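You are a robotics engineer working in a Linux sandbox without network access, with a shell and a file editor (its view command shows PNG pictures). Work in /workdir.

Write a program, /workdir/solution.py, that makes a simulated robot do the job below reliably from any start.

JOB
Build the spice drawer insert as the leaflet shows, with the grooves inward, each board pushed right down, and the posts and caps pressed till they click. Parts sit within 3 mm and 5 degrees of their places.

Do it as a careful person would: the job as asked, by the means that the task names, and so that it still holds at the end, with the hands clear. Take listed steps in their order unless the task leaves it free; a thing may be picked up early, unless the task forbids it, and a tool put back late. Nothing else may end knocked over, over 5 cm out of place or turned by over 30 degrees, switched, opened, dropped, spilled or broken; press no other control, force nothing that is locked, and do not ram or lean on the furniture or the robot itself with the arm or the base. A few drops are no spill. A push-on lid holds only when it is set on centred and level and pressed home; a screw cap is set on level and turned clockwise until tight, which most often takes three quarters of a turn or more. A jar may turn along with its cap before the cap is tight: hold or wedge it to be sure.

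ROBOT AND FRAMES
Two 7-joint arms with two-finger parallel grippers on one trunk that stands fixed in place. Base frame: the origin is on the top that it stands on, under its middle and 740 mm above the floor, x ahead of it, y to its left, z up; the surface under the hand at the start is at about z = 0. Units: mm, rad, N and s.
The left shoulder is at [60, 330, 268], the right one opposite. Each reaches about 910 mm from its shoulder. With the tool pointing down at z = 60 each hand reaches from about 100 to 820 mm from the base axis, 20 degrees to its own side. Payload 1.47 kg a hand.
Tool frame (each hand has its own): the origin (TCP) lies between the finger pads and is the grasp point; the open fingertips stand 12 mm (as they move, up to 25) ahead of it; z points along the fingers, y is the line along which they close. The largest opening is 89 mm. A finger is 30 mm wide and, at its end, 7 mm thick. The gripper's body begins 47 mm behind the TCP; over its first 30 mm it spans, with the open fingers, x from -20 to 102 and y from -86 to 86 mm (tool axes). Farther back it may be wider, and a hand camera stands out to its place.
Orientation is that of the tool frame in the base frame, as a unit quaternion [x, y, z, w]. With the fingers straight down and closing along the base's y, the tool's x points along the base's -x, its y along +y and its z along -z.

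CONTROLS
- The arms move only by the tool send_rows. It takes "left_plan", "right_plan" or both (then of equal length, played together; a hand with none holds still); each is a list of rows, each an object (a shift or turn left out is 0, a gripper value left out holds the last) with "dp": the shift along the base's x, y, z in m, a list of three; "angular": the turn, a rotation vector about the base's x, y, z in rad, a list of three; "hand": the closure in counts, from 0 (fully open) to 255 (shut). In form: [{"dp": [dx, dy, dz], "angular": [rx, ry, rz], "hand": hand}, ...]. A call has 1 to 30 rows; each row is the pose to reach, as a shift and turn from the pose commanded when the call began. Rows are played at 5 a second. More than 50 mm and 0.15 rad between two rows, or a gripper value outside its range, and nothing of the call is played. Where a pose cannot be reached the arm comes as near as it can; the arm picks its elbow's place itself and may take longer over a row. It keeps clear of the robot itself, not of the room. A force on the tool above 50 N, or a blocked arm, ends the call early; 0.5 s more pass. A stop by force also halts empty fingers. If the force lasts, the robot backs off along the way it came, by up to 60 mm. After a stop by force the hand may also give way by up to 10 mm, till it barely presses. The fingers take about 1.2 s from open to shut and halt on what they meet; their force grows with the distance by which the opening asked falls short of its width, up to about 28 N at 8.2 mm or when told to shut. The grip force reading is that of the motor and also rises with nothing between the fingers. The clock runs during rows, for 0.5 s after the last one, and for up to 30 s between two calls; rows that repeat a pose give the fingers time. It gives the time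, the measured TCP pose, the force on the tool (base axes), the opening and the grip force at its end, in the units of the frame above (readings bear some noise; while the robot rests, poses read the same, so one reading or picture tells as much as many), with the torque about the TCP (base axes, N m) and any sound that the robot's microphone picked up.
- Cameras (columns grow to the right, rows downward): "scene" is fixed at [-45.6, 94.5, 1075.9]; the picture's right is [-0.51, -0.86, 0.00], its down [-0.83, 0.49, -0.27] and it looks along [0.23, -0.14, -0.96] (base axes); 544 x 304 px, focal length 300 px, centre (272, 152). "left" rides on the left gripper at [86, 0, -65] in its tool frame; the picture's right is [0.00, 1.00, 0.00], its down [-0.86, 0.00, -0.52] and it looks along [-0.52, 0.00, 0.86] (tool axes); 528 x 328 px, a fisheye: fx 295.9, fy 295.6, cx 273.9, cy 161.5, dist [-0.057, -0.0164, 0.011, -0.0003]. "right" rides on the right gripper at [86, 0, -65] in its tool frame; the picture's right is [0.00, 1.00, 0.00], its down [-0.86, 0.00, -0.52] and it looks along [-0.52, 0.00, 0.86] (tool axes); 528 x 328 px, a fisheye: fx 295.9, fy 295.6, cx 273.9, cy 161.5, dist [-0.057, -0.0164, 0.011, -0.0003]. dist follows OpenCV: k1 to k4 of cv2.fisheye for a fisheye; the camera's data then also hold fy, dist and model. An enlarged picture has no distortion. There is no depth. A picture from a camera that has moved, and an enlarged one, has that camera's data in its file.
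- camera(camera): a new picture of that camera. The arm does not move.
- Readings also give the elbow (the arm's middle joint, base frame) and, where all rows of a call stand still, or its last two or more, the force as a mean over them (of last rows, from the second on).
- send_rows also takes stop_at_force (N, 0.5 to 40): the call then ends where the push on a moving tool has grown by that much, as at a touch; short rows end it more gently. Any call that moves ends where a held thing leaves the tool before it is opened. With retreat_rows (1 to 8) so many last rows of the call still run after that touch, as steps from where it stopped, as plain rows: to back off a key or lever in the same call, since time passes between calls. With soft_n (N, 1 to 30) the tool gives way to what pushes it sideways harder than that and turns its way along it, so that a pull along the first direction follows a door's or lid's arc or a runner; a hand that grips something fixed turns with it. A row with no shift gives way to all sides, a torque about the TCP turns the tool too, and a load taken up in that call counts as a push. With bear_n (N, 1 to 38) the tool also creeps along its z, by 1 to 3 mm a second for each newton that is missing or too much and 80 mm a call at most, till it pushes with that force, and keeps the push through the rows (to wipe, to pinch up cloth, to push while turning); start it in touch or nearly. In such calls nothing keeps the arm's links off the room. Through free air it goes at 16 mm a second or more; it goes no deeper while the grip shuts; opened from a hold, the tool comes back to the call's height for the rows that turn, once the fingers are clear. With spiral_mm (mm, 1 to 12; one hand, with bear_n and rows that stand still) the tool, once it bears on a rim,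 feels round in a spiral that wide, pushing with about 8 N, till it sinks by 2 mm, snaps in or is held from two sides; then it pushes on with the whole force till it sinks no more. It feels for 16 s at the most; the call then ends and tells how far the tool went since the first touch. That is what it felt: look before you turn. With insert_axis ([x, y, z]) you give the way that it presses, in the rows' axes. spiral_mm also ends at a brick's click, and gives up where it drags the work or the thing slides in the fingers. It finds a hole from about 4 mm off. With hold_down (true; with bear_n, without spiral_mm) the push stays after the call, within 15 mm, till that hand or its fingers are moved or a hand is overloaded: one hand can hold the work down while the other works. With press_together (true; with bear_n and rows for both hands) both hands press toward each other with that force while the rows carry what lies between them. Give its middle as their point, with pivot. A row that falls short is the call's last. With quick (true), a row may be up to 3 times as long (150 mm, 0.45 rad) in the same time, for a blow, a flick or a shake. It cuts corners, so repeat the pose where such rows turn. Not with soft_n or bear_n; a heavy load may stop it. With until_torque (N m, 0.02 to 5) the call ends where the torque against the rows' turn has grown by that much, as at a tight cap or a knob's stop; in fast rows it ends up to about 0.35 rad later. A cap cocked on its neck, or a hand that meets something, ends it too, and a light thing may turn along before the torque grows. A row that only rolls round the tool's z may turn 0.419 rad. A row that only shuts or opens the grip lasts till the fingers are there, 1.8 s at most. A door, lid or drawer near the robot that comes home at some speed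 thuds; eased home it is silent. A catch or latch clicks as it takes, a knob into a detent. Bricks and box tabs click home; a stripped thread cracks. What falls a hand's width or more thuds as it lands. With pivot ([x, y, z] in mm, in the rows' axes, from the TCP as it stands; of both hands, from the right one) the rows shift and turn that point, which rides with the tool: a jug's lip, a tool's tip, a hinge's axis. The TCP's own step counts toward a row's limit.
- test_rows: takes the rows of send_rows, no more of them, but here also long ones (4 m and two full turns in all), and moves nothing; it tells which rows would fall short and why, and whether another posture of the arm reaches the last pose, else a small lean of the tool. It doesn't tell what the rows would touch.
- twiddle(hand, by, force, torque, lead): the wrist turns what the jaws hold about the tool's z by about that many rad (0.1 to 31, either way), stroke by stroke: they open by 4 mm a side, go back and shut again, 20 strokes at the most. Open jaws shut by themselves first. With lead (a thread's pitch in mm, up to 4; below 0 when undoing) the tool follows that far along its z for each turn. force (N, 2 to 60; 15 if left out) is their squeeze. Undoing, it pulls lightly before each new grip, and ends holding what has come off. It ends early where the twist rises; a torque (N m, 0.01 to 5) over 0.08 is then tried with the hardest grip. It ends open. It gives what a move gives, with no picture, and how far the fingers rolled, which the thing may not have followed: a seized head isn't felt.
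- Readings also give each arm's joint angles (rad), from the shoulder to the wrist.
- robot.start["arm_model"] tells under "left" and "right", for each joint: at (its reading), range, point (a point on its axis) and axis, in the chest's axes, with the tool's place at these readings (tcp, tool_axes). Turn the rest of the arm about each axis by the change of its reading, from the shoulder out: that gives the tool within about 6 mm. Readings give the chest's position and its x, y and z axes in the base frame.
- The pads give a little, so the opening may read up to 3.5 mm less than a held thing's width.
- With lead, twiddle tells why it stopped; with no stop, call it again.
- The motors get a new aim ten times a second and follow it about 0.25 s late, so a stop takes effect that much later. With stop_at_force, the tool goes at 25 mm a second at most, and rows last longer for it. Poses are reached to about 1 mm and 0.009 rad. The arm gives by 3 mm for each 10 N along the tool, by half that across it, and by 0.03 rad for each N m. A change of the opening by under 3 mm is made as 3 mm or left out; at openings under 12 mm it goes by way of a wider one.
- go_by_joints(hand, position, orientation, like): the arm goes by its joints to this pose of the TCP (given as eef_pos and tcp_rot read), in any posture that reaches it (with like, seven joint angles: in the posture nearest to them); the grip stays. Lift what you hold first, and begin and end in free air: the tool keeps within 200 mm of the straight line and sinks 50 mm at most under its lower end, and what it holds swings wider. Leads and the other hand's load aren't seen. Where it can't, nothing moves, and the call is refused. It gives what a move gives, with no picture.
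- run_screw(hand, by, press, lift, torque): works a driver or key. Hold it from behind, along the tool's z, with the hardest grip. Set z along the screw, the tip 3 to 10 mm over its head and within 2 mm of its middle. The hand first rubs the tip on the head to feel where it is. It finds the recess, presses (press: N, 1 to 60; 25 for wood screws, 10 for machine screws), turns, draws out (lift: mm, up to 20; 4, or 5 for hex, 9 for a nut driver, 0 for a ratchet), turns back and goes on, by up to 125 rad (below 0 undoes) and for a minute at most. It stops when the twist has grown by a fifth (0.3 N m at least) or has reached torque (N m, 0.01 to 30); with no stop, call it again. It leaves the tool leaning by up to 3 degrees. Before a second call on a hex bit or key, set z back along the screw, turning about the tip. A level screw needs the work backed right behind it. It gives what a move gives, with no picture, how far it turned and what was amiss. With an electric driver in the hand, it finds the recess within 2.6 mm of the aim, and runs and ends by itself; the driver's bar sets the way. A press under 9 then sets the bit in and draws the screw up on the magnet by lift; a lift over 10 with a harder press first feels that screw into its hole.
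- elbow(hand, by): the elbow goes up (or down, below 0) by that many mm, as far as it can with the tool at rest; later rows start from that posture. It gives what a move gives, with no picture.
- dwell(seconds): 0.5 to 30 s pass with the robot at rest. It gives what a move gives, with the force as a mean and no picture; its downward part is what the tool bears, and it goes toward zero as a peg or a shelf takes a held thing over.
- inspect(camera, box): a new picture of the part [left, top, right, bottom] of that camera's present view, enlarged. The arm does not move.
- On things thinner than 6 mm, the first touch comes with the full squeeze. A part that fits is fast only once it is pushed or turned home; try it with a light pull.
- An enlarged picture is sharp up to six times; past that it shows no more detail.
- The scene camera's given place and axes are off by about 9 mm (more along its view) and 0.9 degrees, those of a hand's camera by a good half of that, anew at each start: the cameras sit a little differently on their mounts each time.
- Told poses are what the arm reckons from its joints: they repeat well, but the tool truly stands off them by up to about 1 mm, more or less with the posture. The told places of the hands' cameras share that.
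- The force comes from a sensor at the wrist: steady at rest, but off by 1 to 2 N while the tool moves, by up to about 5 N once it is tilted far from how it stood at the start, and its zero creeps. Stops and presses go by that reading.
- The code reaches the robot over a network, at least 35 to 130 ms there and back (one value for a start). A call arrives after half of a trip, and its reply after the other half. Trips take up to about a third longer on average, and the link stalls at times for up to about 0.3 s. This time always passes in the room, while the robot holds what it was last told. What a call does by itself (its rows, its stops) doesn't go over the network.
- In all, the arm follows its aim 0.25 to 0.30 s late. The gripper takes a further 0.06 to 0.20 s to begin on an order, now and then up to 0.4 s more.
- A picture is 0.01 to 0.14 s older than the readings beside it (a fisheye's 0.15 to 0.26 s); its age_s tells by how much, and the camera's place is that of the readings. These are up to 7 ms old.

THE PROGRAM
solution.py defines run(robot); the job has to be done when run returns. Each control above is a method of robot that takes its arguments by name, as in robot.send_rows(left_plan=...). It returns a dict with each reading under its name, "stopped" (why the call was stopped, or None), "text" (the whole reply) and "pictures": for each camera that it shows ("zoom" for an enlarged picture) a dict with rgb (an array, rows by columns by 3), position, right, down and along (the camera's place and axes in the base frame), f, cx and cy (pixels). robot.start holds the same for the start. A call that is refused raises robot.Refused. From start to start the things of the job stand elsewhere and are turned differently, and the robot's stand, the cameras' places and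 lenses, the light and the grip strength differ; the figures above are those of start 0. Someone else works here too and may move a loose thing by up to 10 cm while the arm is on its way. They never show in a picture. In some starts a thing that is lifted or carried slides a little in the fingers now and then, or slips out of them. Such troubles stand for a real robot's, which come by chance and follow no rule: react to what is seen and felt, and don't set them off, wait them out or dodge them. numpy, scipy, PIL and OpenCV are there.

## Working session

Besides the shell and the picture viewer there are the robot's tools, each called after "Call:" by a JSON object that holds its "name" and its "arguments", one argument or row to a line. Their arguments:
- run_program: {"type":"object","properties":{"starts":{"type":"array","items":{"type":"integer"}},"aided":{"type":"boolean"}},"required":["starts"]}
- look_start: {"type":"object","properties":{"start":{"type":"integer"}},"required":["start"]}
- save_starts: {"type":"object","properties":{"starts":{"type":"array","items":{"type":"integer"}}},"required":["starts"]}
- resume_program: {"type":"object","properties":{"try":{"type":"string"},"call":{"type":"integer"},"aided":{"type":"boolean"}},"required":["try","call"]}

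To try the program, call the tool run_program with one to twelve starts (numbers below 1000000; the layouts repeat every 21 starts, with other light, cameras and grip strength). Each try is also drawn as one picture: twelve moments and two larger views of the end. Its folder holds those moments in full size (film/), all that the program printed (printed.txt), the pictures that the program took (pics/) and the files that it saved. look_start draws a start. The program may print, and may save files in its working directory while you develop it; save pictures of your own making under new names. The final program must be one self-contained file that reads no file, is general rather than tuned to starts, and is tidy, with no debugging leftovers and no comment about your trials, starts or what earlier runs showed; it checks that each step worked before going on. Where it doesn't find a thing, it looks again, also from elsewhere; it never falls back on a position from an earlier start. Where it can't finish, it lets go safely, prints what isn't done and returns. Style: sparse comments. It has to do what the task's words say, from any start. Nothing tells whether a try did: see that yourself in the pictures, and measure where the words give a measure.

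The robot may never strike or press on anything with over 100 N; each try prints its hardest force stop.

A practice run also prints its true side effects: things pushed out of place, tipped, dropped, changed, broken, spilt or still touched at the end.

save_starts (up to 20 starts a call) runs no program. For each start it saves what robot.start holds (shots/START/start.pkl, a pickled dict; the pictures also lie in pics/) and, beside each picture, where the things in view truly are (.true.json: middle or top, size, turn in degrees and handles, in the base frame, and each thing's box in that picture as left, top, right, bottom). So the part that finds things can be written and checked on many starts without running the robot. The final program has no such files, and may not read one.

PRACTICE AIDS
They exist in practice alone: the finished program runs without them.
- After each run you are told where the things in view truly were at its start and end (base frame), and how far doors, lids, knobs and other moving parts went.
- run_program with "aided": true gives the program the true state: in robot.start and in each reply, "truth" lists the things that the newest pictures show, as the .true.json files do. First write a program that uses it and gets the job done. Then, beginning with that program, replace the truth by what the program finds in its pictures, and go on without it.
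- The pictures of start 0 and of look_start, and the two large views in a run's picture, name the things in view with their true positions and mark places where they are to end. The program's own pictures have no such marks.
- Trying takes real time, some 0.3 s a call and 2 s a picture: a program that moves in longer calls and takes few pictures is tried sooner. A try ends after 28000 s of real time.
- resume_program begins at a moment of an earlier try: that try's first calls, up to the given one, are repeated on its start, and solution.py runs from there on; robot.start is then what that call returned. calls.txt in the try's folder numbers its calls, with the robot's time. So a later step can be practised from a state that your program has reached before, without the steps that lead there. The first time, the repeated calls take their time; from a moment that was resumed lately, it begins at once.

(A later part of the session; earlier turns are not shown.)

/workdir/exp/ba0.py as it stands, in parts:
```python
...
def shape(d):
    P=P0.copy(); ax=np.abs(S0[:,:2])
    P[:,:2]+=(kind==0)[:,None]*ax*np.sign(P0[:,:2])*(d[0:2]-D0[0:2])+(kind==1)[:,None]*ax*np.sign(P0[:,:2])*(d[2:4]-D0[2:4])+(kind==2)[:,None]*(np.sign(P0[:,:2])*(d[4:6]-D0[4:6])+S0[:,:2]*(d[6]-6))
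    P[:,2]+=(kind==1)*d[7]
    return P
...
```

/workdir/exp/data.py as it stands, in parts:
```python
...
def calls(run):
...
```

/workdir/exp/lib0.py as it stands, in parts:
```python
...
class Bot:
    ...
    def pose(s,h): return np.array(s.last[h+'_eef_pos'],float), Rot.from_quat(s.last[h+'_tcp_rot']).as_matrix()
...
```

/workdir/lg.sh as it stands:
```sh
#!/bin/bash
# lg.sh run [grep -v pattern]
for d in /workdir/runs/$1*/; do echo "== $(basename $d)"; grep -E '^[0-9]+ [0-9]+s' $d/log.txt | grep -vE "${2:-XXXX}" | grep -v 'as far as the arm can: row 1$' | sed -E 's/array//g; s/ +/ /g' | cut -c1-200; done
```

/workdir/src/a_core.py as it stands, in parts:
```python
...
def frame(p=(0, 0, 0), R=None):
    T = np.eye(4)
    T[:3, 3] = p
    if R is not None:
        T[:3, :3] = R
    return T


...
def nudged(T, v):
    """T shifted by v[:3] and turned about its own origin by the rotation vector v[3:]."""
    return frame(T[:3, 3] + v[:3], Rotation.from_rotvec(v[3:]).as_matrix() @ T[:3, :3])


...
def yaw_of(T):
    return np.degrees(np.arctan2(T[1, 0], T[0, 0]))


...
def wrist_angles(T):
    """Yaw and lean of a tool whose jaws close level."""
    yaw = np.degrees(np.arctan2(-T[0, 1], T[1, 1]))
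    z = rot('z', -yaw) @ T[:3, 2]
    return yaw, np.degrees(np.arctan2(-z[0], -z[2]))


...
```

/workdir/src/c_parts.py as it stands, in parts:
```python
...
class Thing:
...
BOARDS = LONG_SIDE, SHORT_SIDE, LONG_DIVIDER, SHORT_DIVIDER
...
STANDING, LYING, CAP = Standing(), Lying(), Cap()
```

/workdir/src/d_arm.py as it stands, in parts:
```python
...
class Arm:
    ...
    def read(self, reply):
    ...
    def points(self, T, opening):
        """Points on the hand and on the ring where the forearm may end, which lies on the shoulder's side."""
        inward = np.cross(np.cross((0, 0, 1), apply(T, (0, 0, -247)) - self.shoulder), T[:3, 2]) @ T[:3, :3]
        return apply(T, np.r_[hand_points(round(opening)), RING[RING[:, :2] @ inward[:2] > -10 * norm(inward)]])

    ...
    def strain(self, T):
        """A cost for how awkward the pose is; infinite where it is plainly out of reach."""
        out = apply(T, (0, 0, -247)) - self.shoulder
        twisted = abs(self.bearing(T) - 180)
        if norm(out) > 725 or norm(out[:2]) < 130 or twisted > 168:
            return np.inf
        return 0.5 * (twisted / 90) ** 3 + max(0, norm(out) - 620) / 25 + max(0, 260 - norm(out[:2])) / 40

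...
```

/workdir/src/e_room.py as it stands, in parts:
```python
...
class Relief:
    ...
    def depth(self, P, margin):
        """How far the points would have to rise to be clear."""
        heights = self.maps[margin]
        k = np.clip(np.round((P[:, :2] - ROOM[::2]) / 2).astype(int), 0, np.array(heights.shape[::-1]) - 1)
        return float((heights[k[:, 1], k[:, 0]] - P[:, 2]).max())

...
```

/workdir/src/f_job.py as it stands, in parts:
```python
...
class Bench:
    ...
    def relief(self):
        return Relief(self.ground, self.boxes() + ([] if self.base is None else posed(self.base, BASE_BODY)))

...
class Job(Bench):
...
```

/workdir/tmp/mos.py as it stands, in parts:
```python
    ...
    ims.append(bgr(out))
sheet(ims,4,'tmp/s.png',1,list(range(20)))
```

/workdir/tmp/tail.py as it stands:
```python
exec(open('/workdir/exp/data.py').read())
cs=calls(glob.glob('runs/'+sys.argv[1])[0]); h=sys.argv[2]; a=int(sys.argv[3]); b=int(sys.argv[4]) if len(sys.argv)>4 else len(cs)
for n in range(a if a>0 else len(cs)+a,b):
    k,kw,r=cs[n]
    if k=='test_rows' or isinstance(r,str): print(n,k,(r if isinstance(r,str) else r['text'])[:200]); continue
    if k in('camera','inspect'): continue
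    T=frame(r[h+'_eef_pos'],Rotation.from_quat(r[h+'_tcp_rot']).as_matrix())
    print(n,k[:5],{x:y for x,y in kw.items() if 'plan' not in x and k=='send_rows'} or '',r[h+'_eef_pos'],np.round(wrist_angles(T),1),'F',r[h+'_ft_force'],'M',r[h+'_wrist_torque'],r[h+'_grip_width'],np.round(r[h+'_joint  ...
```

View /workdir/runs/028_start2/film.png

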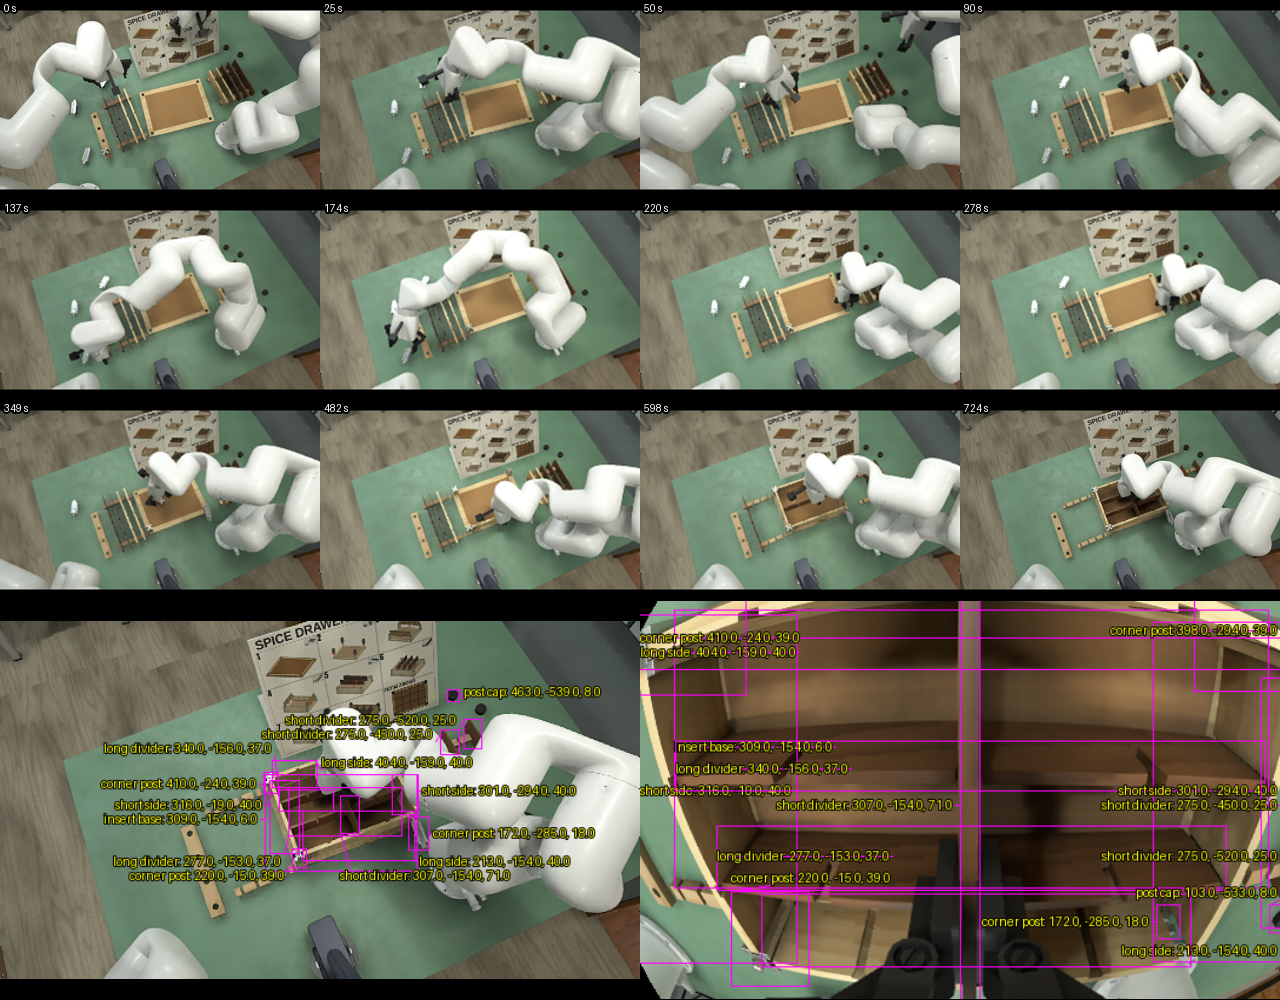

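```bash
cd /workdir && ./lg.sh 028_start2 'track|align|press' | sed -n '108,190p'; ./lg.sh 028_start3 'track|align|press' | head -40; ./lg.sh 028_start4 'track|align|press' | head -70
```

```text
382 470s lower 14.9 [-0.3 0.2 1.5] [-0.21 -0.02 0.03] False
382 470s SETBACK board stuck
383 472s STEP 4 long side
388 474s held long side [-1 -1 3] yaw 1 tilt 5
388 474s in hand [ 2.03 -0.08 -0. ] [0. 0. 1.95] 0.86
391 477s held long side [-3 -1 2] yaw 1 tilt 5
391 477s in hand [-0.01 -0.05 -0. ] [-0. 0. -2.47] 0.66
392 479s enter 0 51.1 [ 0.21 0.19 -0.3 ] [ 0.02 -0.03 -0.01]
393 482s lower 2.9 [-0.2 0.4 0.5] [ 0.01 -0.04 0.06] False
399 488s STEP 5 long side
406 488s plan right long side 1 [0. 1.8 0.2] [310. 54.] [-0. -0.] [-92. -0.]
415 500s grip long side 8.2 [-0.35 0.48 -0.15] [-0.3 0.3 0.3]
421 506s held long side [0 0 0] yaw 0 tilt 0
421 506s in hand [-0.35 0.09 -0. ] [0. 0. 1.16] 0.91
424 509s held long side [ 1 -1 -1] yaw 0 tilt 0
424 509s in hand [-0. 0. -0.] [-0. 0. -0.08] 0.93
425 511s enter 0 50.7 [-0.2 0.01 -0.1 ] [-0.02 0.04 -0. ]
426 514s lower 0.7 [-1.1 -1.4 4.2] [-0.16 0.02 -0.08] False
432 520s STEP 6 short side
434 520s plan right short side 0 [0. 3.7 0.1] [ 288. -380.] [180. -0.] [177. -0.]
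443 531s grip short side 8.2 [ 0.23 -0.05 0.13] [-0.2 0.5 0.6]
449 537s held short side [-1 -1 -1] yaw 0 tilt 0
449 537s in hand [-0.63 0.22 -0. ] [-0. -0. -0.45] 0.83
452 540s held short side [ 0 -1 -1] yaw 0 tilt 0
452 540s in hand [ 0.01 -0. -0. ] [0. 0. 1.01] 0.83
455 542s held short side [-1 -1 -1] yaw 0 tilt 0
455 542s in hand [-0. -0.01 -0. ] [ 0. -0. -0.18] 0.83
456 543s enter 0 50.4 [ 0.1 -0. -0. ] [-0.02 -0.04 -0.01]
457 546s lower 0.4 [ 0.3 -0.2 4.2] [ 0. 0.12 -0.07] False
461 551s STEP 7 short side
463 551s plan right short side 0 [0. 0.9 0.1] [ 287. -415.] [180. -0.] [177. -0.]
472 563s grip short side 8.2 [-0.25 -0.54 0.02] [-0.2 0.3 0.4]
478 567s held short side [-2 0 -1] yaw 0 tilt 1
478 567s in hand [ 2.55 0.21 -0. ] [ 0. -0. -0.14] 0.81
481 569s held short side [-4 -1 0] yaw 0 tilt 0
481 569s in hand [ 0.02 0.02 -0. ] [ 0. -0. -0.46] 0.8
482 572s enter 0 50.9 [ 0.1 -0. 0. ] [-0.01 -0.01 0.01]
483 574s lower 1.3 [0. 0.3 0.3] [-0.04 0. -0.01] False
489 581s STEP 8 long divider
491 581s plan right long divider 0 [0. 0.6 0.1] [311. 89.] [180. -0.] [-93. -0.]
500 592s grip long divider 4.7 [ 0.19 -0.28 0.46] [-0.1 -0.1 0.4]
506 599s held long divider [ 1 -1 -1] yaw 1 tilt 0
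506 599s in hand [ 0.25 0.14 -0. ] [-0. -0. 0.56] 0.48
509 601s held long divider [ 1 -1 0] yaw 1 tilt 0
509 601s in hand [ 0.25 0.14 -0. ] [0. 0. 0.41] 0.47
512 603s held long divider [ 1 -1 -1] yaw 0 tilt 0
512 603s in hand [ 0.26 0.14 -0. ] [-0. -0. 0.38] 0.47
513 605s enter 0 51.1 [-0.29 0.22 0.1 ] [0.04 0.05 0. ]
514 608s lower 0.7 [-1.4 -0.9 5.4] [-0.1 0.08 -0.02] False
519 614s STEP 9 long divider
521 614s plan right long divider 0 [0. 0.7 0.1] [311. 123.] [180. -0.] [-93. -0.]
530 625s grip long divider 4.7 [ 0.35 -0.5 -0.38] [0.1 0.2 0.3]
536 631s held long divider [1 0 0] yaw 0 tilt 0
536 631s in hand [ 0.52 0.17 -0. ] [ 0. -0. 0.52] 0.39
539 634s held long divider [ 1 -1 1] yaw 0 tilt 0
539 634s in hand [ 0.55 -0.88 -0. ] [-0. -0. 28.61] 0.32
540 636s enter 0 51.4 [ 0.39 -0.22 -0.1 ] [ 0.01 -0.01 0.03]
541 639s lower 1.8 [-0.6 -0.1 1.9] [-0.1 0.03 0. ] False
547 645s STEP 10 short divider
549 645s plan right short divider 0 [0. 0.5 0.5] [ 275. -485.] [180. -0.] [177. -0.]
558 657s grip short divider 4.7 [-0.23 0.14 -0.38] [0.4 0.1 0.2]
564 662s held short divider [-1 -1 0] yaw 0 tilt 0
564 662s in hand [-0. 0.17 -0. ] [-0. -0. 0.65] 0.65
567 664s held short divider [-2 -1 0] yaw 0 tilt 0
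567 664s in hand [-0. 0. -0.] [-0. -0. 0.3] 0.69
568 666s enter 0 53.3 [ 0.26 1.19 -4.4 ] [-0.01 -0.39 -0.08]
569 667s enter 1.3 53.1 [-0.09 0.2 -4.4 ] [ 0.04 -0.38 0.01]
570 668s enter -1.3 52.4 [ 0.51 2.08 -4.2 ] [-0.01 -0.39 -0.15]
571 669s enter 2.6 52.6 [ 0.16 -0.81 -2.6 ] [ 0.12 -0.23 0.11]
572 671s enter -2.6 52.3 [ 0.19 1.69 -3.7 ] [-0.05 -0.32 -0.14]
573 672s enter 0 52.1 [-0.24 -0.79 -3. ] [ 0.13 -0.28 0.11]
574 673s enter 3.9 51.0 [-0.29 0.11 0.2 ] [0. 0.05 0. ]
575 674s lower 49.2 [ 0.2 0.3 -0.1] [-0.02 0.05 0. ] False
575 674s SETBACK board stuck
576 676s STEP 10 short divider
581 678s held short divider [-2 -1 -1] yaw 1 tilt 2
581 678s in hand [ 0. -0.04 -0. ] [0. 0. 1.01] 0.67
584 680s held short divider [-1 -1 0] yaw 1 tilt 2
584 680s in hand [-0. 0.03 -0. ] [-0. -0. -0.14] 0.72
585 682s enter 0 52.7 [-0.2 0.11 -3.4 ] [-0.04 -0.3 -0.01]
586 683s enter 1.3 52.7 [-0.15 -0.99 -3.3 ] [-0.03 -0.27 0.07]
587 684s enter -1.3 52.5 [ 0.17 1.49 -3.5 ] [-0.09 -0.31 -0.13]
588 685s enter 2.6 52.5 [-0.26 -1.29 -2.8 ] [ 0.06 -0.24 0.13]
== 028_start3
55 66s cal left 4 [ 275.22 -188.35 11.26] 97.37 1.0 [ -2.88 -4.29 -1.46 -5.86 -0.87 -10.37]
88 105s cal right 6 [ 274.51 -188.84 11.14] 97.36 1.0 [ 4.65 -3.19 -4.74 -8.84 2.21 -3.46]
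88 105s loose [('capC', 4), ('long dividerB', 2), ('long sideB', 2), ('postL', 4), ('short dividerB', 3), ('short sideB', 2)]
88 105s slide 138 149 (([12., -4., 0.]), ([0., 0., 0.]))
91 130s lower 3.6 [0. 0. 0.8] [ 0. -0.02 0. ] False
98 138s slid (([-0.07, 5.12, 0. ]), ([ 0., 0., -0.])) 149
98 138s STEP 0 post
105 142s plan right post 2 [1. 1.7 0.2] [244. 276.] [160. -22.] [-83. 68.]
111 152s examine post 1 (([-1.78, 1.69, 0. ]), -3.0)
118 160s grip post 21.9 [ 0.31 0.16 -0.21] [0.1 0. 0.2]
124 171s STOP stopped in row 2 (right hand): the arm was blocked; the commanded pose is now the measured one
124 171s the right forearm leant on something, up to 18 N
124 171s SETBACK stopped in row 2 (right hand): the arm was blocked; the commanded pose is now the measured one
125 173s the right forearm leant on something, up to 7 N
125 173s STEP 0 post
128 175s the right forearm leant on something, up to 13 N
129 176s STOP stopped in row 2 (right hand): the arm was blocked (forearm on something outside); the commanded pose is now the measured one
129 176s the right forearm leant on something, up to 53 N
129 176s SETBACK stopped in row 2 (right hand): the arm was blocked (forearm on something outside); the commanded pose is now the measured one
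130 178s the right forearm leant on something, up to 11 N
130 178s STEP 0 post
133 180s the right forearm leant on something, up to 18 N
134 181s STOP stopped in row 2 (right hand): the arm was blocked (forearm on something outside); the commanded pose is now the measured one
134 181s the right forearm leant on something, up to 54 N
134 181s SETBACK stopped in row 2 (right hand): the arm was blocked (forearm on something outside); the commanded pose is now the measured one
135 182s the right forearm leant on something, up to 11 N
135 182s STEP 0 post
138 184s the right forearm leant on something, up to 22 N
139 185s STOP stopped in row 2 (right hand): the arm was blocked (forearm on something outside); the commanded pose is now the measured one
139 185s the right forearm leant on something, up to 52 N
139 185s SETBACK stopped in row 2 (right hand): the arm was blocked (forearm on something outside); the commanded pose is now the measured one
140 187s the right forearm leant on something, up to 9 N
140 187s STEP 0 post
143 189s the right forearm leant on something, up to 30 N
144 190s STOP stopped in row 2 (right hand): the arm was blocked (forearm on something outside); the commanded pose is now the measured one
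144 190s the right forearm leant on something, up to 54 N
144 190s SETBACK stopped in row 2 (right hand): the arm was blocked (forearm on something outside); the commanded pose is now the measured one
144 190s TROUBLE stopped in row 2 (right hand): the arm was blocked (forearm on something outside); the commanded pose is now the measured one
144 190s real 219 s, cpu 28 s
== 028_start4
55 68s cal left 4 [ 290.7 -166.9 11.56] 84.98 1.0 [ 4.39 4.13 0.52 0.93 1.29 12.14]
87 109s cal right 6 [ 290.76 -166.42 12.03] 85.08 1.0 [-5.07 0.2 0.42 7.59 2.42 -3.67]
87 109s loose [('capC', 4), ('long dividerB', 2), ('long sideB', 2), ('postL', 4), ('short dividerB', 3), ('short sideB', 2)]
87 109s slide 130 148 (([24., 0., 0.]), ([0., 0., 0.]))
90 134s lower 2.8 [-1. -0.1 1.6] [-0.03 -0.12 0.02] False
97 142s slid (([-3.51, 3.84, 0. ]), ([0. , 0. , 0.02])) 150
97 142s STEP 0 post
101 147s plan left post 0 [1.5 0.9 0.2] [307. 274.] [100. 52.] [ 56. -38.]
106 152s examine post 1 (([-0.82, 0.67, 0. ]), -2.2)
111 159s grip post 22.1 [ 0.23 -0.05 -0.31] [ 0.2 -0.9 0. ]
117 167s lower 4.5 [ 0.3 -0.3 0.1] [0.05 0.01 0.04] False
124 176s plan right post 0 [0. 0.8 0. ] [ 315. -113.] [146. -0.] [-94. -0.]
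129 181s examine post 1 (([-1.35, 0.09, -0.8 ]), -0.2)
134 188s grip post 22.1 [-0.4 -0.31 0.12] [-0.4 0.6 0.2]
140 195s held post [ 0 -1 0] yaw 0 tilt 1
143 198s held post [ 0 -1 0] yaw 0 tilt 0
146 200s held post [ 0 -1 0] yaw 0 tilt 0
148 202s lower 8.8 [-0.5 0.6 -0.6] [-0.08 -0.06 0. ] False
149 206s rub 1.2 2.8 [-1.1 0.5 -0.4]
150 207s lower 0.1 [-0.8 0.2 0.5] [-0.05 -0.1 0.01] False
154 211s heard: snap
161 218s examine post 1 (([ 0.42, -0.08, 0.06]), -0.2)
161 218s post True True
161 218s STEP 1 post
163 218s plan right post 0 [2. 3. 0.] [403. 234.] [-110. 45.] [-154. -45.]
168 223s examine post 1 (([-1.08, 2.1 , 0. ]), 1.3)
173 230s grip post 22.1 [0.21 0.38 0.35] [ 0.9 -0.6 1.2]
179 237s lower 4.7 [-2.6 0.7 -1.7] [-0.17 -0.11 0.22] False
183 240s plan right post 0 [1.2 0.5 1. ] [ 312. -211.] [-154. -15.] [176. -15.]
188 243s examine post 1 (([ 0.46, -0.73, 0.59]), 0.3)
193 250s grip post 22.1 [-0.22 -0.35 0.14] [-1.3 0.3 -0.5]
203 259s lower 1.6 [-1.6 -0.1 0.3] [ 0.04 -0.2 -0.01] False
206 261s heard: snap
213 268s examine post 1 (([-1.28, -0.3 , -1.15]), -0.0)
213 268s post True True
213 268s STEP 2 post
223 272s plan right post 12 [ 8.5 3.6 20. ] [ 15. 157.] [180. -30.] [-154. -30.]
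229 282s examine post 1 (([0.82, 1.31, 0. ]), 1.7)
234 288s grip post 74.9 [-0.15 -0.13 0.3 ] [-2. 0.8 -0.8]
240 296s lower 3.8 [-1.6 1.2 -1.2] [-0.19 -0.15 0.14] False
244 299s plan right post 0 [0. 1.1 0.2] [ 318. -174.] [116. -30.] [-94. 60.]
249 305s examine post 1 (([-0.63, 0.3 , -0. ]), 0.4)
256 314s grip post 22.1 [0.63 0.15 0.29] [-1. -0.9 0.6]
263 325s lower 3.9 [ 1. -1.4 1.3] [0.08 0.09 0.12] False
267 327s plan right post 0 [0. 0.5 0. ] [ 309. -212.] [176. -0.] [176. -0.]
273 335s examine post 1 (([-0.01, -1.56, -0.11]), -0.1)
278 342s grip post 22.1 [ 0.81 0.3 -0.31] [-0.4 0.3 -0.1]
284 346s held post [-1 0 1] yaw 0 tilt 0
287 349s held post [0 0 1] yaw 0 tilt 0
288 350s lower 9.7 [-0.7 0.4 -0.9] [-0.06 -0.1 0. ] False
289 354s rub 1.2 3.6 [-0.3 0.6 -0.6]
290 355s heard: snap
290 355s lower -0.0 [-0.6 0.5 -3.4] [-0.13 -0.1 -0.06] True
296 361s examine post 1 (([-1.05, 0.04, -0.5 ]), -0.7)
296 361s post True True
296 361s STEP 3 post
303 365s SETBACK no post can be taken
333 397s base [-0.27 0.13 0. ] -0.1 [1.0]
333 397s loose [('capC', 4), ('long dividerB', 2), ('long sideB', 2), ('postL', 1), ('short dividerB', 3), ('short sideB', 2)]
333 397s STEP 3 post
339 419s SETBACK no post can be taken
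339 419s skipped view [150. 212.47 325.92] 0
365 450s base [ 0.02 -0.09 0. ] 0.0 [0.99]
365 450s loose [('capC', 4), ('long dividerB', 2), ('long sideB', 2), ('short dividerB', 3), ('short sideB', 2)]
365 450s STEP 3 post
365 450s SETBACK no post can be taken
399 506s base [-0.25 0.13 0. ] 0.0 [1.0]
399 506s loose [('capC', 4), ('long dividerB', 2), ('long sideB', 1), ('postL', 1), ('short dividerB', 3), ('short sideB', 2)]
399 506s STEP 3 post
```

```bash
cd /workdir && cat tools_sheet.py && cat > tmp/show.py <<'EOF'
exec(open('/workdir/exp/data.py').read())
# show.py run n n n ... : pictures at or before these calls
cs=calls(glob.glob('runs/'+sys.argv[1])[0]); ims=[]
for n in map(int,sys.argv[2:]):
    while cs[n][0] not in ('camera','inspect'): n-=1
    p=list(cs[n][2]['pictures'].values())[0]; im=cv2.imdecode(p['rgb'],1)[...,::-1].copy()
    im=cv2.resize(im,(round(im.shape[1]*328/im.shape[0]),328)); cv2.putText(im,str(n),(5,15),0,0.5,(0,255,255),1); ims.append(im)
rows=[[]]
for im in ims:
    if sum(i.shape[1] for i in rows[-1])+im.shape[1]>1600: rows.append([])
    rows[-1].append(im)
W=max(sum(i.shape[1] for i in r) for r in rows)
cv2.imwrite('tmp/s.png',np.vstack([np.hstack(r+[np.zeros((328,W-sum(i.shape[1] for i in r),3),np.uint8)]) for r in rows]))
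EOF
python tmp/show.py 028_start2 110 116 170 176 282 341; python tmp/tail.py 028_start2 right 163 178
```

```text
import cv2, numpy as np, sys
def sheet(files, cols, out, scale=1.0, labels=None):
    ims=[cv2.imread(f) if isinstance(f,str) else f for f in files]
    h=max(i.shape[0] for i in ims); w=max(i.shape[1] for i in ims)
    rows=(len(ims)+cols-1)//cols
    S=np.zeros((rows*h,cols*w,3),np.uint8)
    for k,i in enumerate(ims):
        S[(k//cols)*h:(k//cols)*h+i.shape[0],(k%cols)*w:(k%cols)*w+i.shape[1]]=i
        if labels: cv2.putText(S,str(labels[k]),((k%cols)*w+4,(k//cols)*h+16),0,0.55,(0,255,255),2)
    if scale!=1: S=cv2.resize(S,None,fx=scale,fy=scale,interpolation=cv2.INTER_AREA if scale<1 else cv2.INTER_CUBIC)
    cv2.imwrite(out,S)
163 send_ {'stop_at_force': 6} [305.8, -210.7, 73.3] [-154.5  -14.9] F [0.2, -0.2, 0.1] M [0.02, 0.02, 0.0] 38.6  
164 send_  [305.8, -210.8, 73.3] [-154.5  -14.9] F [0.1, -0.4, 0.1] M [0.01, -0.01, 0.0] 21.8  
165 send_  [305.9, -210.5, 103.9] [-154.6  -14.8] F [0.0, -0.3, -0.5] M [0.04, -0.01, -0.02] 21.8  
166 test_rows every row is in reach
167 test_rows every row is in reach
168 send_  [204.5, -290.9, 131.7] [176.2 -15.1] F [-0.2, 0.1, -0.1] M [-0.02, -0.07, 0.01] 21.8  
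169 dwell  [204.7, -290.8, 131.7] [176.3 -15. ] F [0.0, -0.1, -0.3] M [0.01, -0.01, -0.01] 21.8  
171 send_  [212.1, -287.0, 89.4] [175.9 -13.9] F [6.0, -4.3, 26.6] M [-0.21, 0.02, 0.06] 21.8  
172 dwell  [212.3, -287.0, 89.3] [175.9 -14. ] F [5.7, -4.3, 26.3] M [-0.22, 0.04, 0.07] 21.8  
174 send_  [212.3, -287.0, 89.3] [175.9 -14. ] F [5.7, -4.2, 26.1] M [-0.22, 0.04, 0.07] 21.8  
175 dwell  [212.3, -287.0, 89.3] [175.9 -14. ] F [5.6, -4.3, 26.1] M [-0.2, 0.03, 0.06] 21.8  
177 send_  [212.3, -287.0, 89.3] [175.9 -14. ] F [5.8, -4.2, 26.1] M [-0.22, 0.04, 0.07] 21.8  
```

View /workdir/tmp/s.png

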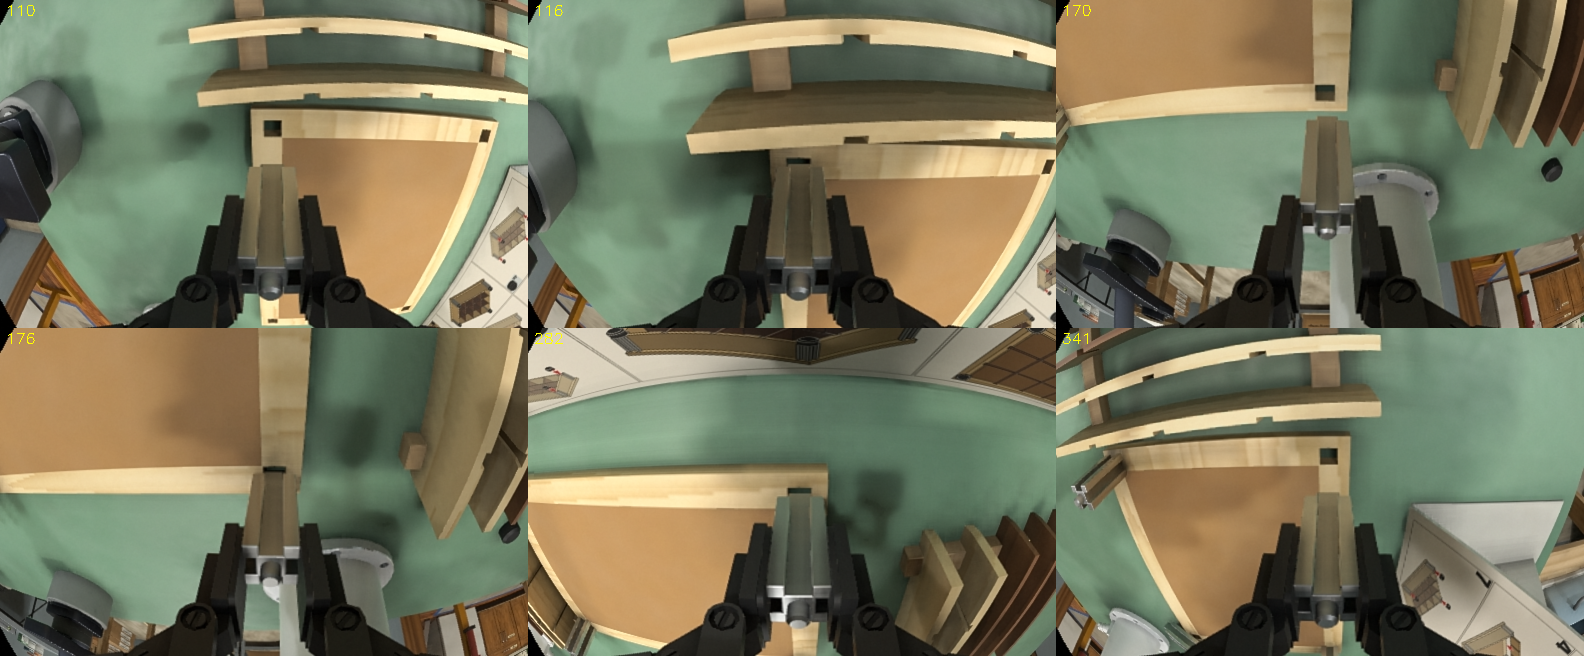

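```bash
cd /workdir && python tmp/tail.py 028_start3 right 118 126 j; python - <<'EOF'
exec(open('/workdir/exp/data.py').read())
cs=calls('runs/028_start3'); m=cs[0][2]['arm_model']['right']
for k,v in m.items(): print(k,np.round(np.array(v,float),3).tolist())
print(cs[124][2]['right_elbow'], cs[124][2]['right_joint angles'])
EOF
ls -l --time-style=full-iso runs/028_start*/log.txt runs/028_start*/solution.py | cut -c30-; grep -h real runs/028_start*/log.txt
```

```text
118 send_  [242.2, 278.3, 30.9] [157. -22.] F [0.1, 0.0, 0.2] M [0.01, -0.02, 0.02] 21.9 [ 0.7  0.9  0.6  1.5 -0.1  0.8  1.6] 
119 send_  [242.2, 277.5, 60.5] [157. -22.] F [0.3, -0.3, -0.3] M [0.03, 0.02, -0.01] 21.9 [ 0.7  0.9  0.6  1.5 -0.1  0.9  1.6] 
120 test_rows every row is in reach
121 test_rows every row is in reach
122 send_  [263.0, 59.9, 124.1] [-143.    22.6] F [0.2, -0.3, -0.1] M [0.01, 0.04, 0.03] 21.9 [ 0.4 -0.1  0.7  2.6 -0.4  0.3  0.8] 
123 send_  [282.8, -157.3, 80.8] [-82.8  67.8] F [-0.1, -0.2, -0.4] M [-0.01, -0.01, 0.01] 21.9 [ 0.1  0.8 -0.3  2.6 -1.8 -1.3 -0.2] 
124 send_  [283.6, -157.8, 78.8] [-82.7  67.7] F [0.3, 0.0, -0.1] M [-0.07, 0.01, 0.05] 21.9 [ 0.1  0.8 -0.3  2.6 -1.8 -1.3 -0.2] ['stopped in row 2 (right hand): the arm was blocked; the commanded pose is now the measured one']
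125 send_  [282.7, -157.6, 168.7] [-82.8  67.8] F [-0.5, -0.2, -0.3] M [-0.03, -0.03, -0.05] 21.9 [ 0.1  0.4 -0.4  2.7 -2.  -1.4  0.1] 
at [1.213, -0.904, -0.685, 2.281, -0.523, 1.629, -2.43]
range [[-3.054, 3.054], [-2.025, 2.059], [-3.054, 3.054], [-0.052, 3.159], [-3.054, 3.054], [-1.658, 3.107], [-3.054, 3.054]]
point [[60.0, -330.0, 0.0], [60.0, -330.0, 0.0], [-20.6, -545.6, 181.4], [19.3, -533.6, 213.3], [300.5, -342.1, 300.2], [300.5, -342.1, 300.2], [358.2, -292.6, 203.2]]
axis [[0.0, 0.0, 1.0], [-0.937, 0.35, 0.0], [-0.275, -0.736, 0.619], [-0.588, 0.638, 0.497], [0.756, 0.652, 0.058], [-0.653, 0.757, -0.002], [0.002, -0.002, -1.0]]
slides [0.0, 0.0, 0.0, 0.0, 0.0, 0.0, 0.0]
tcp [358.4, -292.9, 53.4]
tool_axes [[-1.0, 0.0, -0.002], [0.0, 1.0, -0.002], [0.002, -0.002, -1.0]]
[298.1, -335.0, 445.8] [0.052, 0.759, -0.332, 2.592, -1.834, -1.347, -0.246]
5 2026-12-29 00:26:13.236706911 +0000 runs/028_start1/log.txt
5 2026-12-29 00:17:20.385913581 +0000 runs/028_start1/solution.py
2 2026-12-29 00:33:27.551169335 +0000 runs/028_start2/log.txt
5 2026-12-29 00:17:20.309826315 +0000 runs/028_start2/solution.py
4 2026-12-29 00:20:59.860976577 +0000 runs/028_start3/log.txt
5 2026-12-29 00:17:20.097545342 +0000 runs/028_start3/solution.py
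7 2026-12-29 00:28:09.216710497 +0000 runs/028_start4/log.txt
5 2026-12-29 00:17:19.679396161 +0000 runs/028_start4/solution.py
348 507s real 532 s, cpu 92 s
631 724s real 966 s, cpu 38 s
144 190s real 219 s, cpu 28 s
431 559s real 648 s, cpu 113 s
```

View /workdir/runs/028_start3/film.png

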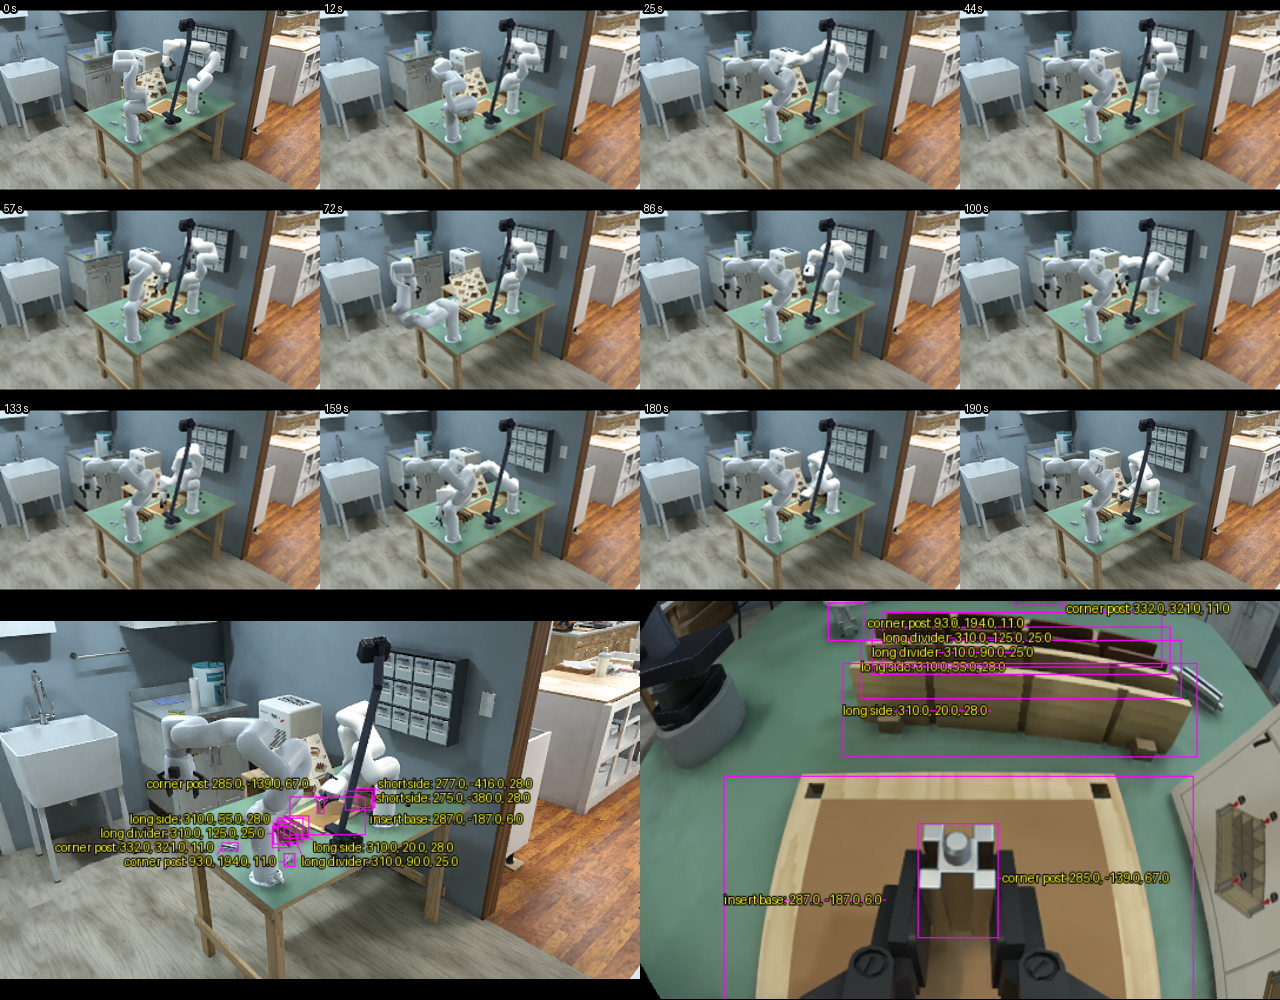

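```bash
cd /workdir && python tmp/tail.py 028_start4 right 296 304 j | cut -c1-400; python tmp/tail.py 028_start4 right 333 340 j | cut -c1-400; cat tmp/c5.py; python - <<'EOF'
exec(open('/workdir/exp/data.py').read())
import base64,zlib
s=pickle.loads(zlib.decompress(base64.b64decode(open('runs/028_start4/ck_296.txt').read())))
for k,T in s['loose']:
    if k<2: print(k,T[:3,3],yaw_of(T))
S=pickle.load(open('tmp/states.pkl','rb'))
print(type(S),len(S))
EOF
```

```text
297 test_rows right hand would fall short: row 27, 28, 29, 30 (row 27: the arm would meet the robot's body; short by 10.0 mm and 0.0 rad; no clear posture reaches the last pose from here; it does with the tool turn
298 test_rows every row is in reach
299 send_  [290.2, -510.4, 330.9] [-130.3    0.2] F [-0.3, 0.2, -0.4] M [-0.03, -0.04, 0.0] 88.9 [-0.4 -0.7 -0.2  2.3 -0.1  1.5 -1.4] 
300 test_rows left hand would fall short: row 16, 17, 18, 19, 20, 21, 22, 23 (row 16: the arm would meet the robot's body; short by 7.0 mm and 0.017 rad; no clear posture reaches the last pose from here)
301 test_rows right hand would fall short: row 24, 25, 26, 27, 28, 29, 30 (row 24: the arm would meet the other arm; short by 12.0 mm and 0.0 rad; no clear posture reaches the last pose from here; it does with the 
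302 test_rows right hand would fall short: row 27, 28, 29, 30 (row 27: the arm would meet the robot's body; short by 9.0 mm and 0.017 rad; no clear posture reaches the last pose from here; it does with the tool tur
303 test_rows left hand would fall short: row 14, 15, 16, 17 (row 14: the arm would meet the robot's body; short by 18.0 mm and 0.035 rad; no clear posture reaches the last pose from here; it does with the tool tur
334 test_rows every row is in reach
335 send_  [290.6, -509.8, 330.6] [-130.2   -0.1] F [-0.5, 0.7, -0.7] M [-0.1, -0.06, 0.0] 88.9 [-0.5 -0.6 -0.1  2.3 -0.1  1.5 -1.4] 
336 test_rows left hand would fall short: row 16, 17, 18, 19, 20, 21, 22, 23 (row 16: the arm would meet the robot's body; short by 33.0 mm and 0.105 rad; no clear posture reaches the last pose from here; it does w
337 test_rows right hand would fall short: row 24, 25, 26, 27, 28, 29, 30 (row 24: the arm would meet the other arm; short by 16.0 mm and 0.0 rad; no clear posture reaches the last pose from here; it does with the 
338 test_rows right hand would fall short: row 27, 28, 29, 30 (row 27: the arm would meet the robot's body; short by 11.0 mm and 0.017 rad; no clear posture reaches the last pose from here; it does with the tool tu
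339 test_rows left hand would fall short: row 15, 16, 17 (row 15: the arm would meet the robot's body; short by 11.0 mm and 0.0 rad; no clear posture reaches the last pose from here; it does with the tool turned by
exec(open('/workdir/exp/data.py').read())
class R: start=calls('runs/024_start9')[0][2]
KS=[STANDING,LYING,CAP,*BOARDS]
for i,(B,G,L) in pickle.load(open('tmp/states.pkl','rb')).items():
    job=Job(R); job.base=B; job.ground=G; job.loose=[Thing(KS[k],T) for k,T in L]; relief=job.relief(); out=[]
    for t in job.loose:
        if t.kind in BOARDS: continue
        best=[]
        for arm in job.arms:
            o=[(g.cost+c[0].cost,k) for k,g in enumerate(t.kind.grasps) for c in [job.ranked(arm,relief,[(0,t.pose@u,t) for u in t.kind.turns],g.pose,g.opening)] if c]
            best.append('%.0f/%d'%min(o) if o else '-')
        if all(b=='-' or float(b.split('/')[0])>4 for b in best) or (t.kind is LYING and all(b=='-' or int(b.split('/')[1])>11 for b in best)): out.append('%s(%d,%d) %s'%(t.kind.name[0],*t.pose[:2,3],' '.join(best)))
    print(i,' | '.join(out),flush=True)
1 [156.   275.32   0.  ] 80.0Traceback (most recent call last):
  File "<stdin>", line 6, in <module>
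FileNotFoundError: [Errno 2] No such file or directory: 'tmp/states.pkl'
```

View /workdir/runs/028_start4/film.png

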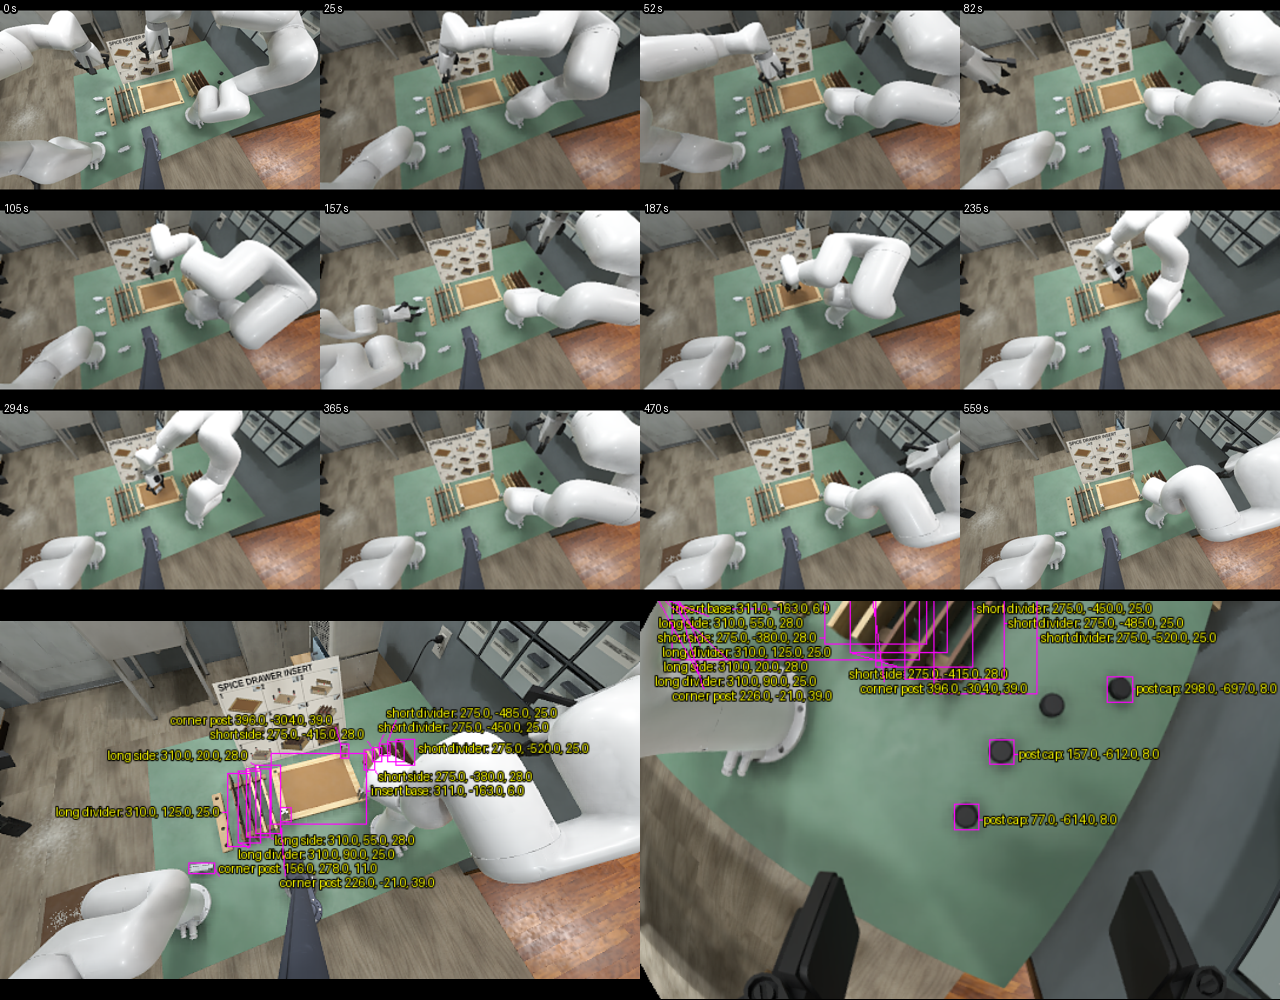

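```bash
cd /workdir && ls tmp exp shots | head -80; python - <<'EOF'
exec(open('/workdir/exp/data.py').read())
cs=calls('runs/028_start4')
for n in (297,300,301,302,303):
    k,kw,r=cs[n]; h='left' if 'left_plan' in kw else 'right'; rows=kw[h+'_plan']
    A=frame(r[h+'_eef_pos'],Rotation.from_quat(r[h+'_tcp_rot']).as_matrix())
    T=nudged(A,np.r_[1000*np.array(rows[-2]['dp']),rows[-2]['angular']])
    print(n,h,len(rows),T[:3,3],np.round(wrist_angles(T)),rows[-1].get('hand'),r['text'])
EOF
```

```text
exp:
ba0.py
data.py
devwrap.py
dims.py
fine.py
lib0.py
lib1.py
smoke.py
survey0.py
survey1.py

shots:
0
1
10
11
12
13
14
15
16
17
18
19
2
21
22
23
24
25
26
27
28
29
3
30
31
32
33
34
35
36
37
38
39
4
40
5
6
7
8
9

tmp:
a1.py
a2.py
a3.py
a4.py
a5.py
a6.py
b1.py
b2.py
b3.py
b4.py
c1.py
c2.py
c3.py
c4.py
c5.py
c6.py
c7.py
c8.py
c9.py
col.py
mos.py
mounts.pkl
resume.py
s.png
s1.png
297 right 30 [154.23 263.5   29.18] [-100.   50.] 134 right hand would fall short: row 27, 28, 29, 30 (row 27: the arm would meet the robot's body; short by 10.0 mm and 0.0 rad; no clear posture reaches the last pose from here; it does with the tool turned by [0.052, 0.332, 0.401] rad about the base axes)
300 left 23 [149.9  269.56  27.34] [-100.   50.] 134 left hand would fall short: row 16, 17, 18, 19, 20, 21, 22, 23 (row 16: the arm would meet the robot's body; short by 7.0 mm and 0.017 rad; no clear posture reaches the last pose from here)
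301 right 30 [153.95 262.9   28.76] [-100.   50.] 162 right hand would fall short: row 24, 25, 26, 27, 28, 29, 30 (row 24: the arm would meet the other arm; short by 12.0 mm and 0.0 rad; no clear posture reaches the last pose from here; it does with the tool turned by [0.052, 0.332, 0.401] rad about the base axes)
302 right 30 [152.59 271.5   22.88] [170. -30.] 5 right hand would fall short: row 27, 28, 29, 30 (row 27: the arm would meet the robot's body; short by 9.0 mm and 0.017 rad; no clear posture reaches the last pose from here; it does with the tool turned by [0.227, -0.035, -0.14] rad about the base axes)
303 left 17 [148.4  277.96  21.46] [170. -30.] 5 left hand would fall short: row 14, 15, 16, 17 (row 14: the arm would meet the robot's body; short by 18.0 mm and 0.035 rad; no clear posture reaches the last pose from here; it does with the tool turned by [0.244, -0.419, -0.192] rad about the base axes)
```

```bash
cd /workdir && cat tmp/c4.py; ls runs | head -30 | tr '\n' ' '; ls runs/012_start3; python - <<'EOF'
exec(open('/workdir/exp/data.py').read())
import base64,zlib
s=pickle.loads(zlib.decompress(base64.b64decode(open('runs/028_start4/ck_296.txt').read())))
class R: start=calls('runs/028_start4')[0][2]
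KS=[STANDING,LYING,CAP,*BOARDS]
job=Job(R); job.base=s['base']; job.ground=s['ground']; job.loose=[Thing(KS[k],T) for k,T in s['loose']]; relief=job.relief()
t=[t for t in job.loose if t.kind is LYING][0]
for g in LYING.grasps:
    T=t.pose@g.pose
    print(np.round(wrist_angles(T)),g.opening,[(round(a.strain(T),1),round(relief.depth(a.points(T,g.opening),2))) for a in job.arms])
EOF
```

```text
exec(open('/workdir/exp/data.py').read())
M=pickle.load(open('tmp/mounts.pkl','rb'))
class R: start=calls('runs/024_start9')[0][2]
states={}
for i in range(20):
    V=survey(i); V['Rcal0'].camera.mount,B=M[i,'right']; V['Lcal0'].camera.mount,T=M[i,'left']
    vs=[V[t] for t in 'Rcal0 Rlong Rshort Rcap0 Rcap1 Lpost0 Lpost1'.split()]
    job=Job(R); job.base=B; job.ground=ground_heights(job.arms,vs,B); job.note(vs,(LYING,STANDING,CAP))
    KS=[STANDING,LYING,CAP,*BOARDS]
    states[i]=(B,job.ground,[(KS.index(t.kind),t.pose) for t in job.loose])
    print(i,sorted(collections.Counter(t.kind.__class__.__name__[0] for t in job.loose).items()),flush=True)
pickle.dump(states,open('tmp/states.pkl','wb'))
002_start1 003_start9 004_start0 006_start0 007_start0 008_start0 009_start0 010_start0 011_start10 012_start0 012_start1 012_start2 012_start3 012_start4 012_start5 012_start6 012_start7 012_start8 012_start9 013_start10 013_start11 013_start12 013_start13 013_start14 013_start15 013_start16 013_start17 013_start18 013_start19 014_start0 calls.pkl
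calls.txt
film.png
printed.txt
solution.py
[-100.  -30.] 42 [(np.float64(3.6), 147), (inf, 147)]
[-100.  -22.] 42 [(inf, 144), (np.float64(3.9), 144)]
[-100.  -14.] 42 [(inf, 143), (np.float64(2.6), 143)]
[80. 52.] 42 [(np.float64(1.7), 156), (inf, 156)]
[80. 60.] 42 [(np.float64(1.2), 161), (inf, 161)]
[80. 45.] 42 [(np.float64(2.2), 153), (inf, 153)]
[-100.  -30.] 32 [(np.float64(3.6), 133), (inf, 133)]
[-100.  -22.] 32 [(inf, 128), (np.float64(3.9), 128)]
[-100.  -14.] 32 [(inf, 123), (np.float64(2.6), 123)]
[80. 52.] 32 [(np.float64(1.7), 152), (inf, 152)]
[80. 60.] 32 [(np.float64(1.2), 160), (inf, 160)]
[80. 45.] 32 [(np.float64(2.2), 146), (inf, 146)]
[80. -0.] 42 [(inf, 119), (inf, 119)]
[-100.   -0.] 42 [(inf, 119), (np.float64(0.0), 119)]
[80. 25.] 42 [(inf, 139), (inf, 139)]
[-100.   25.] 42 [(np.float64(3.0), 119), (np.float64(0.0), 119)]
[-100.   50.] 42 [(np.float64(1.1), -2), (np.float64(0.0), -2)]
[ 80. -15.] 42 [(np.float64(3.1), 120), (inf, 120)]
[ 80. -30.] 42 [(np.float64(1.9), 117), (inf, 117)]
[80. -0.] 32 [(inf, 120), (inf, 120)]
[-100.   -0.] 32 [(inf, 120), (np.float64(0.0), 120)]
[80. 25.] 32 [(inf, 130), (inf, 130)]
[-100.   25.] 32 [(np.float64(3.0), 120), (np.float64(0.0), 120)]
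[-100.   50.] 32 [(np.float64(1.1), -1), (np.float64(0.0), -1)]
[ 80. -15.] 32 [(np.float64(3.1), 119), (inf, 119)]
[ 80. -30.] 32 [(np.float64(1.9), 118), (inf, 118)]
[170.  -0.] 87 [(inf, 102), (np.float64(0.5), 102)]
[170.  15.] 87 [(inf, 115), (np.float64(0.5), 115)]
[170. -15.] 87 [(np.float64(2.2), 72), (np.float64(0.5), 72)]
[170.  30.] 87 [(inf, 141), (np.float64(0.8), 141)]
[170. -30.] 87 [(np.float64(0.8), -5), (np.float64(0.7), -5)]
[170.  45.] 87 [(inf, 152), (np.float64(1.5), 152)]
[-10.  -0.] 87 [(inf, 118), (np.float64(0.5), 118)]
[-10.  15.] 87 [(np.float64(5.1), 100), (np.float64(0.5), 100)]
[-10. -15.] 87 [(inf, 142), (np.float64(0.5), 142)]
[-10.  30.] 87 [(np.float64(3.6), 83), (np.float64(0.6), 83)]
[-10. -30.] 87 [(inf, 170), (np.float64(0.8), 170)]
[-10.  45.] 87 [(np.float64(2.8), 51), (np.float64(1.2), 51)]
```

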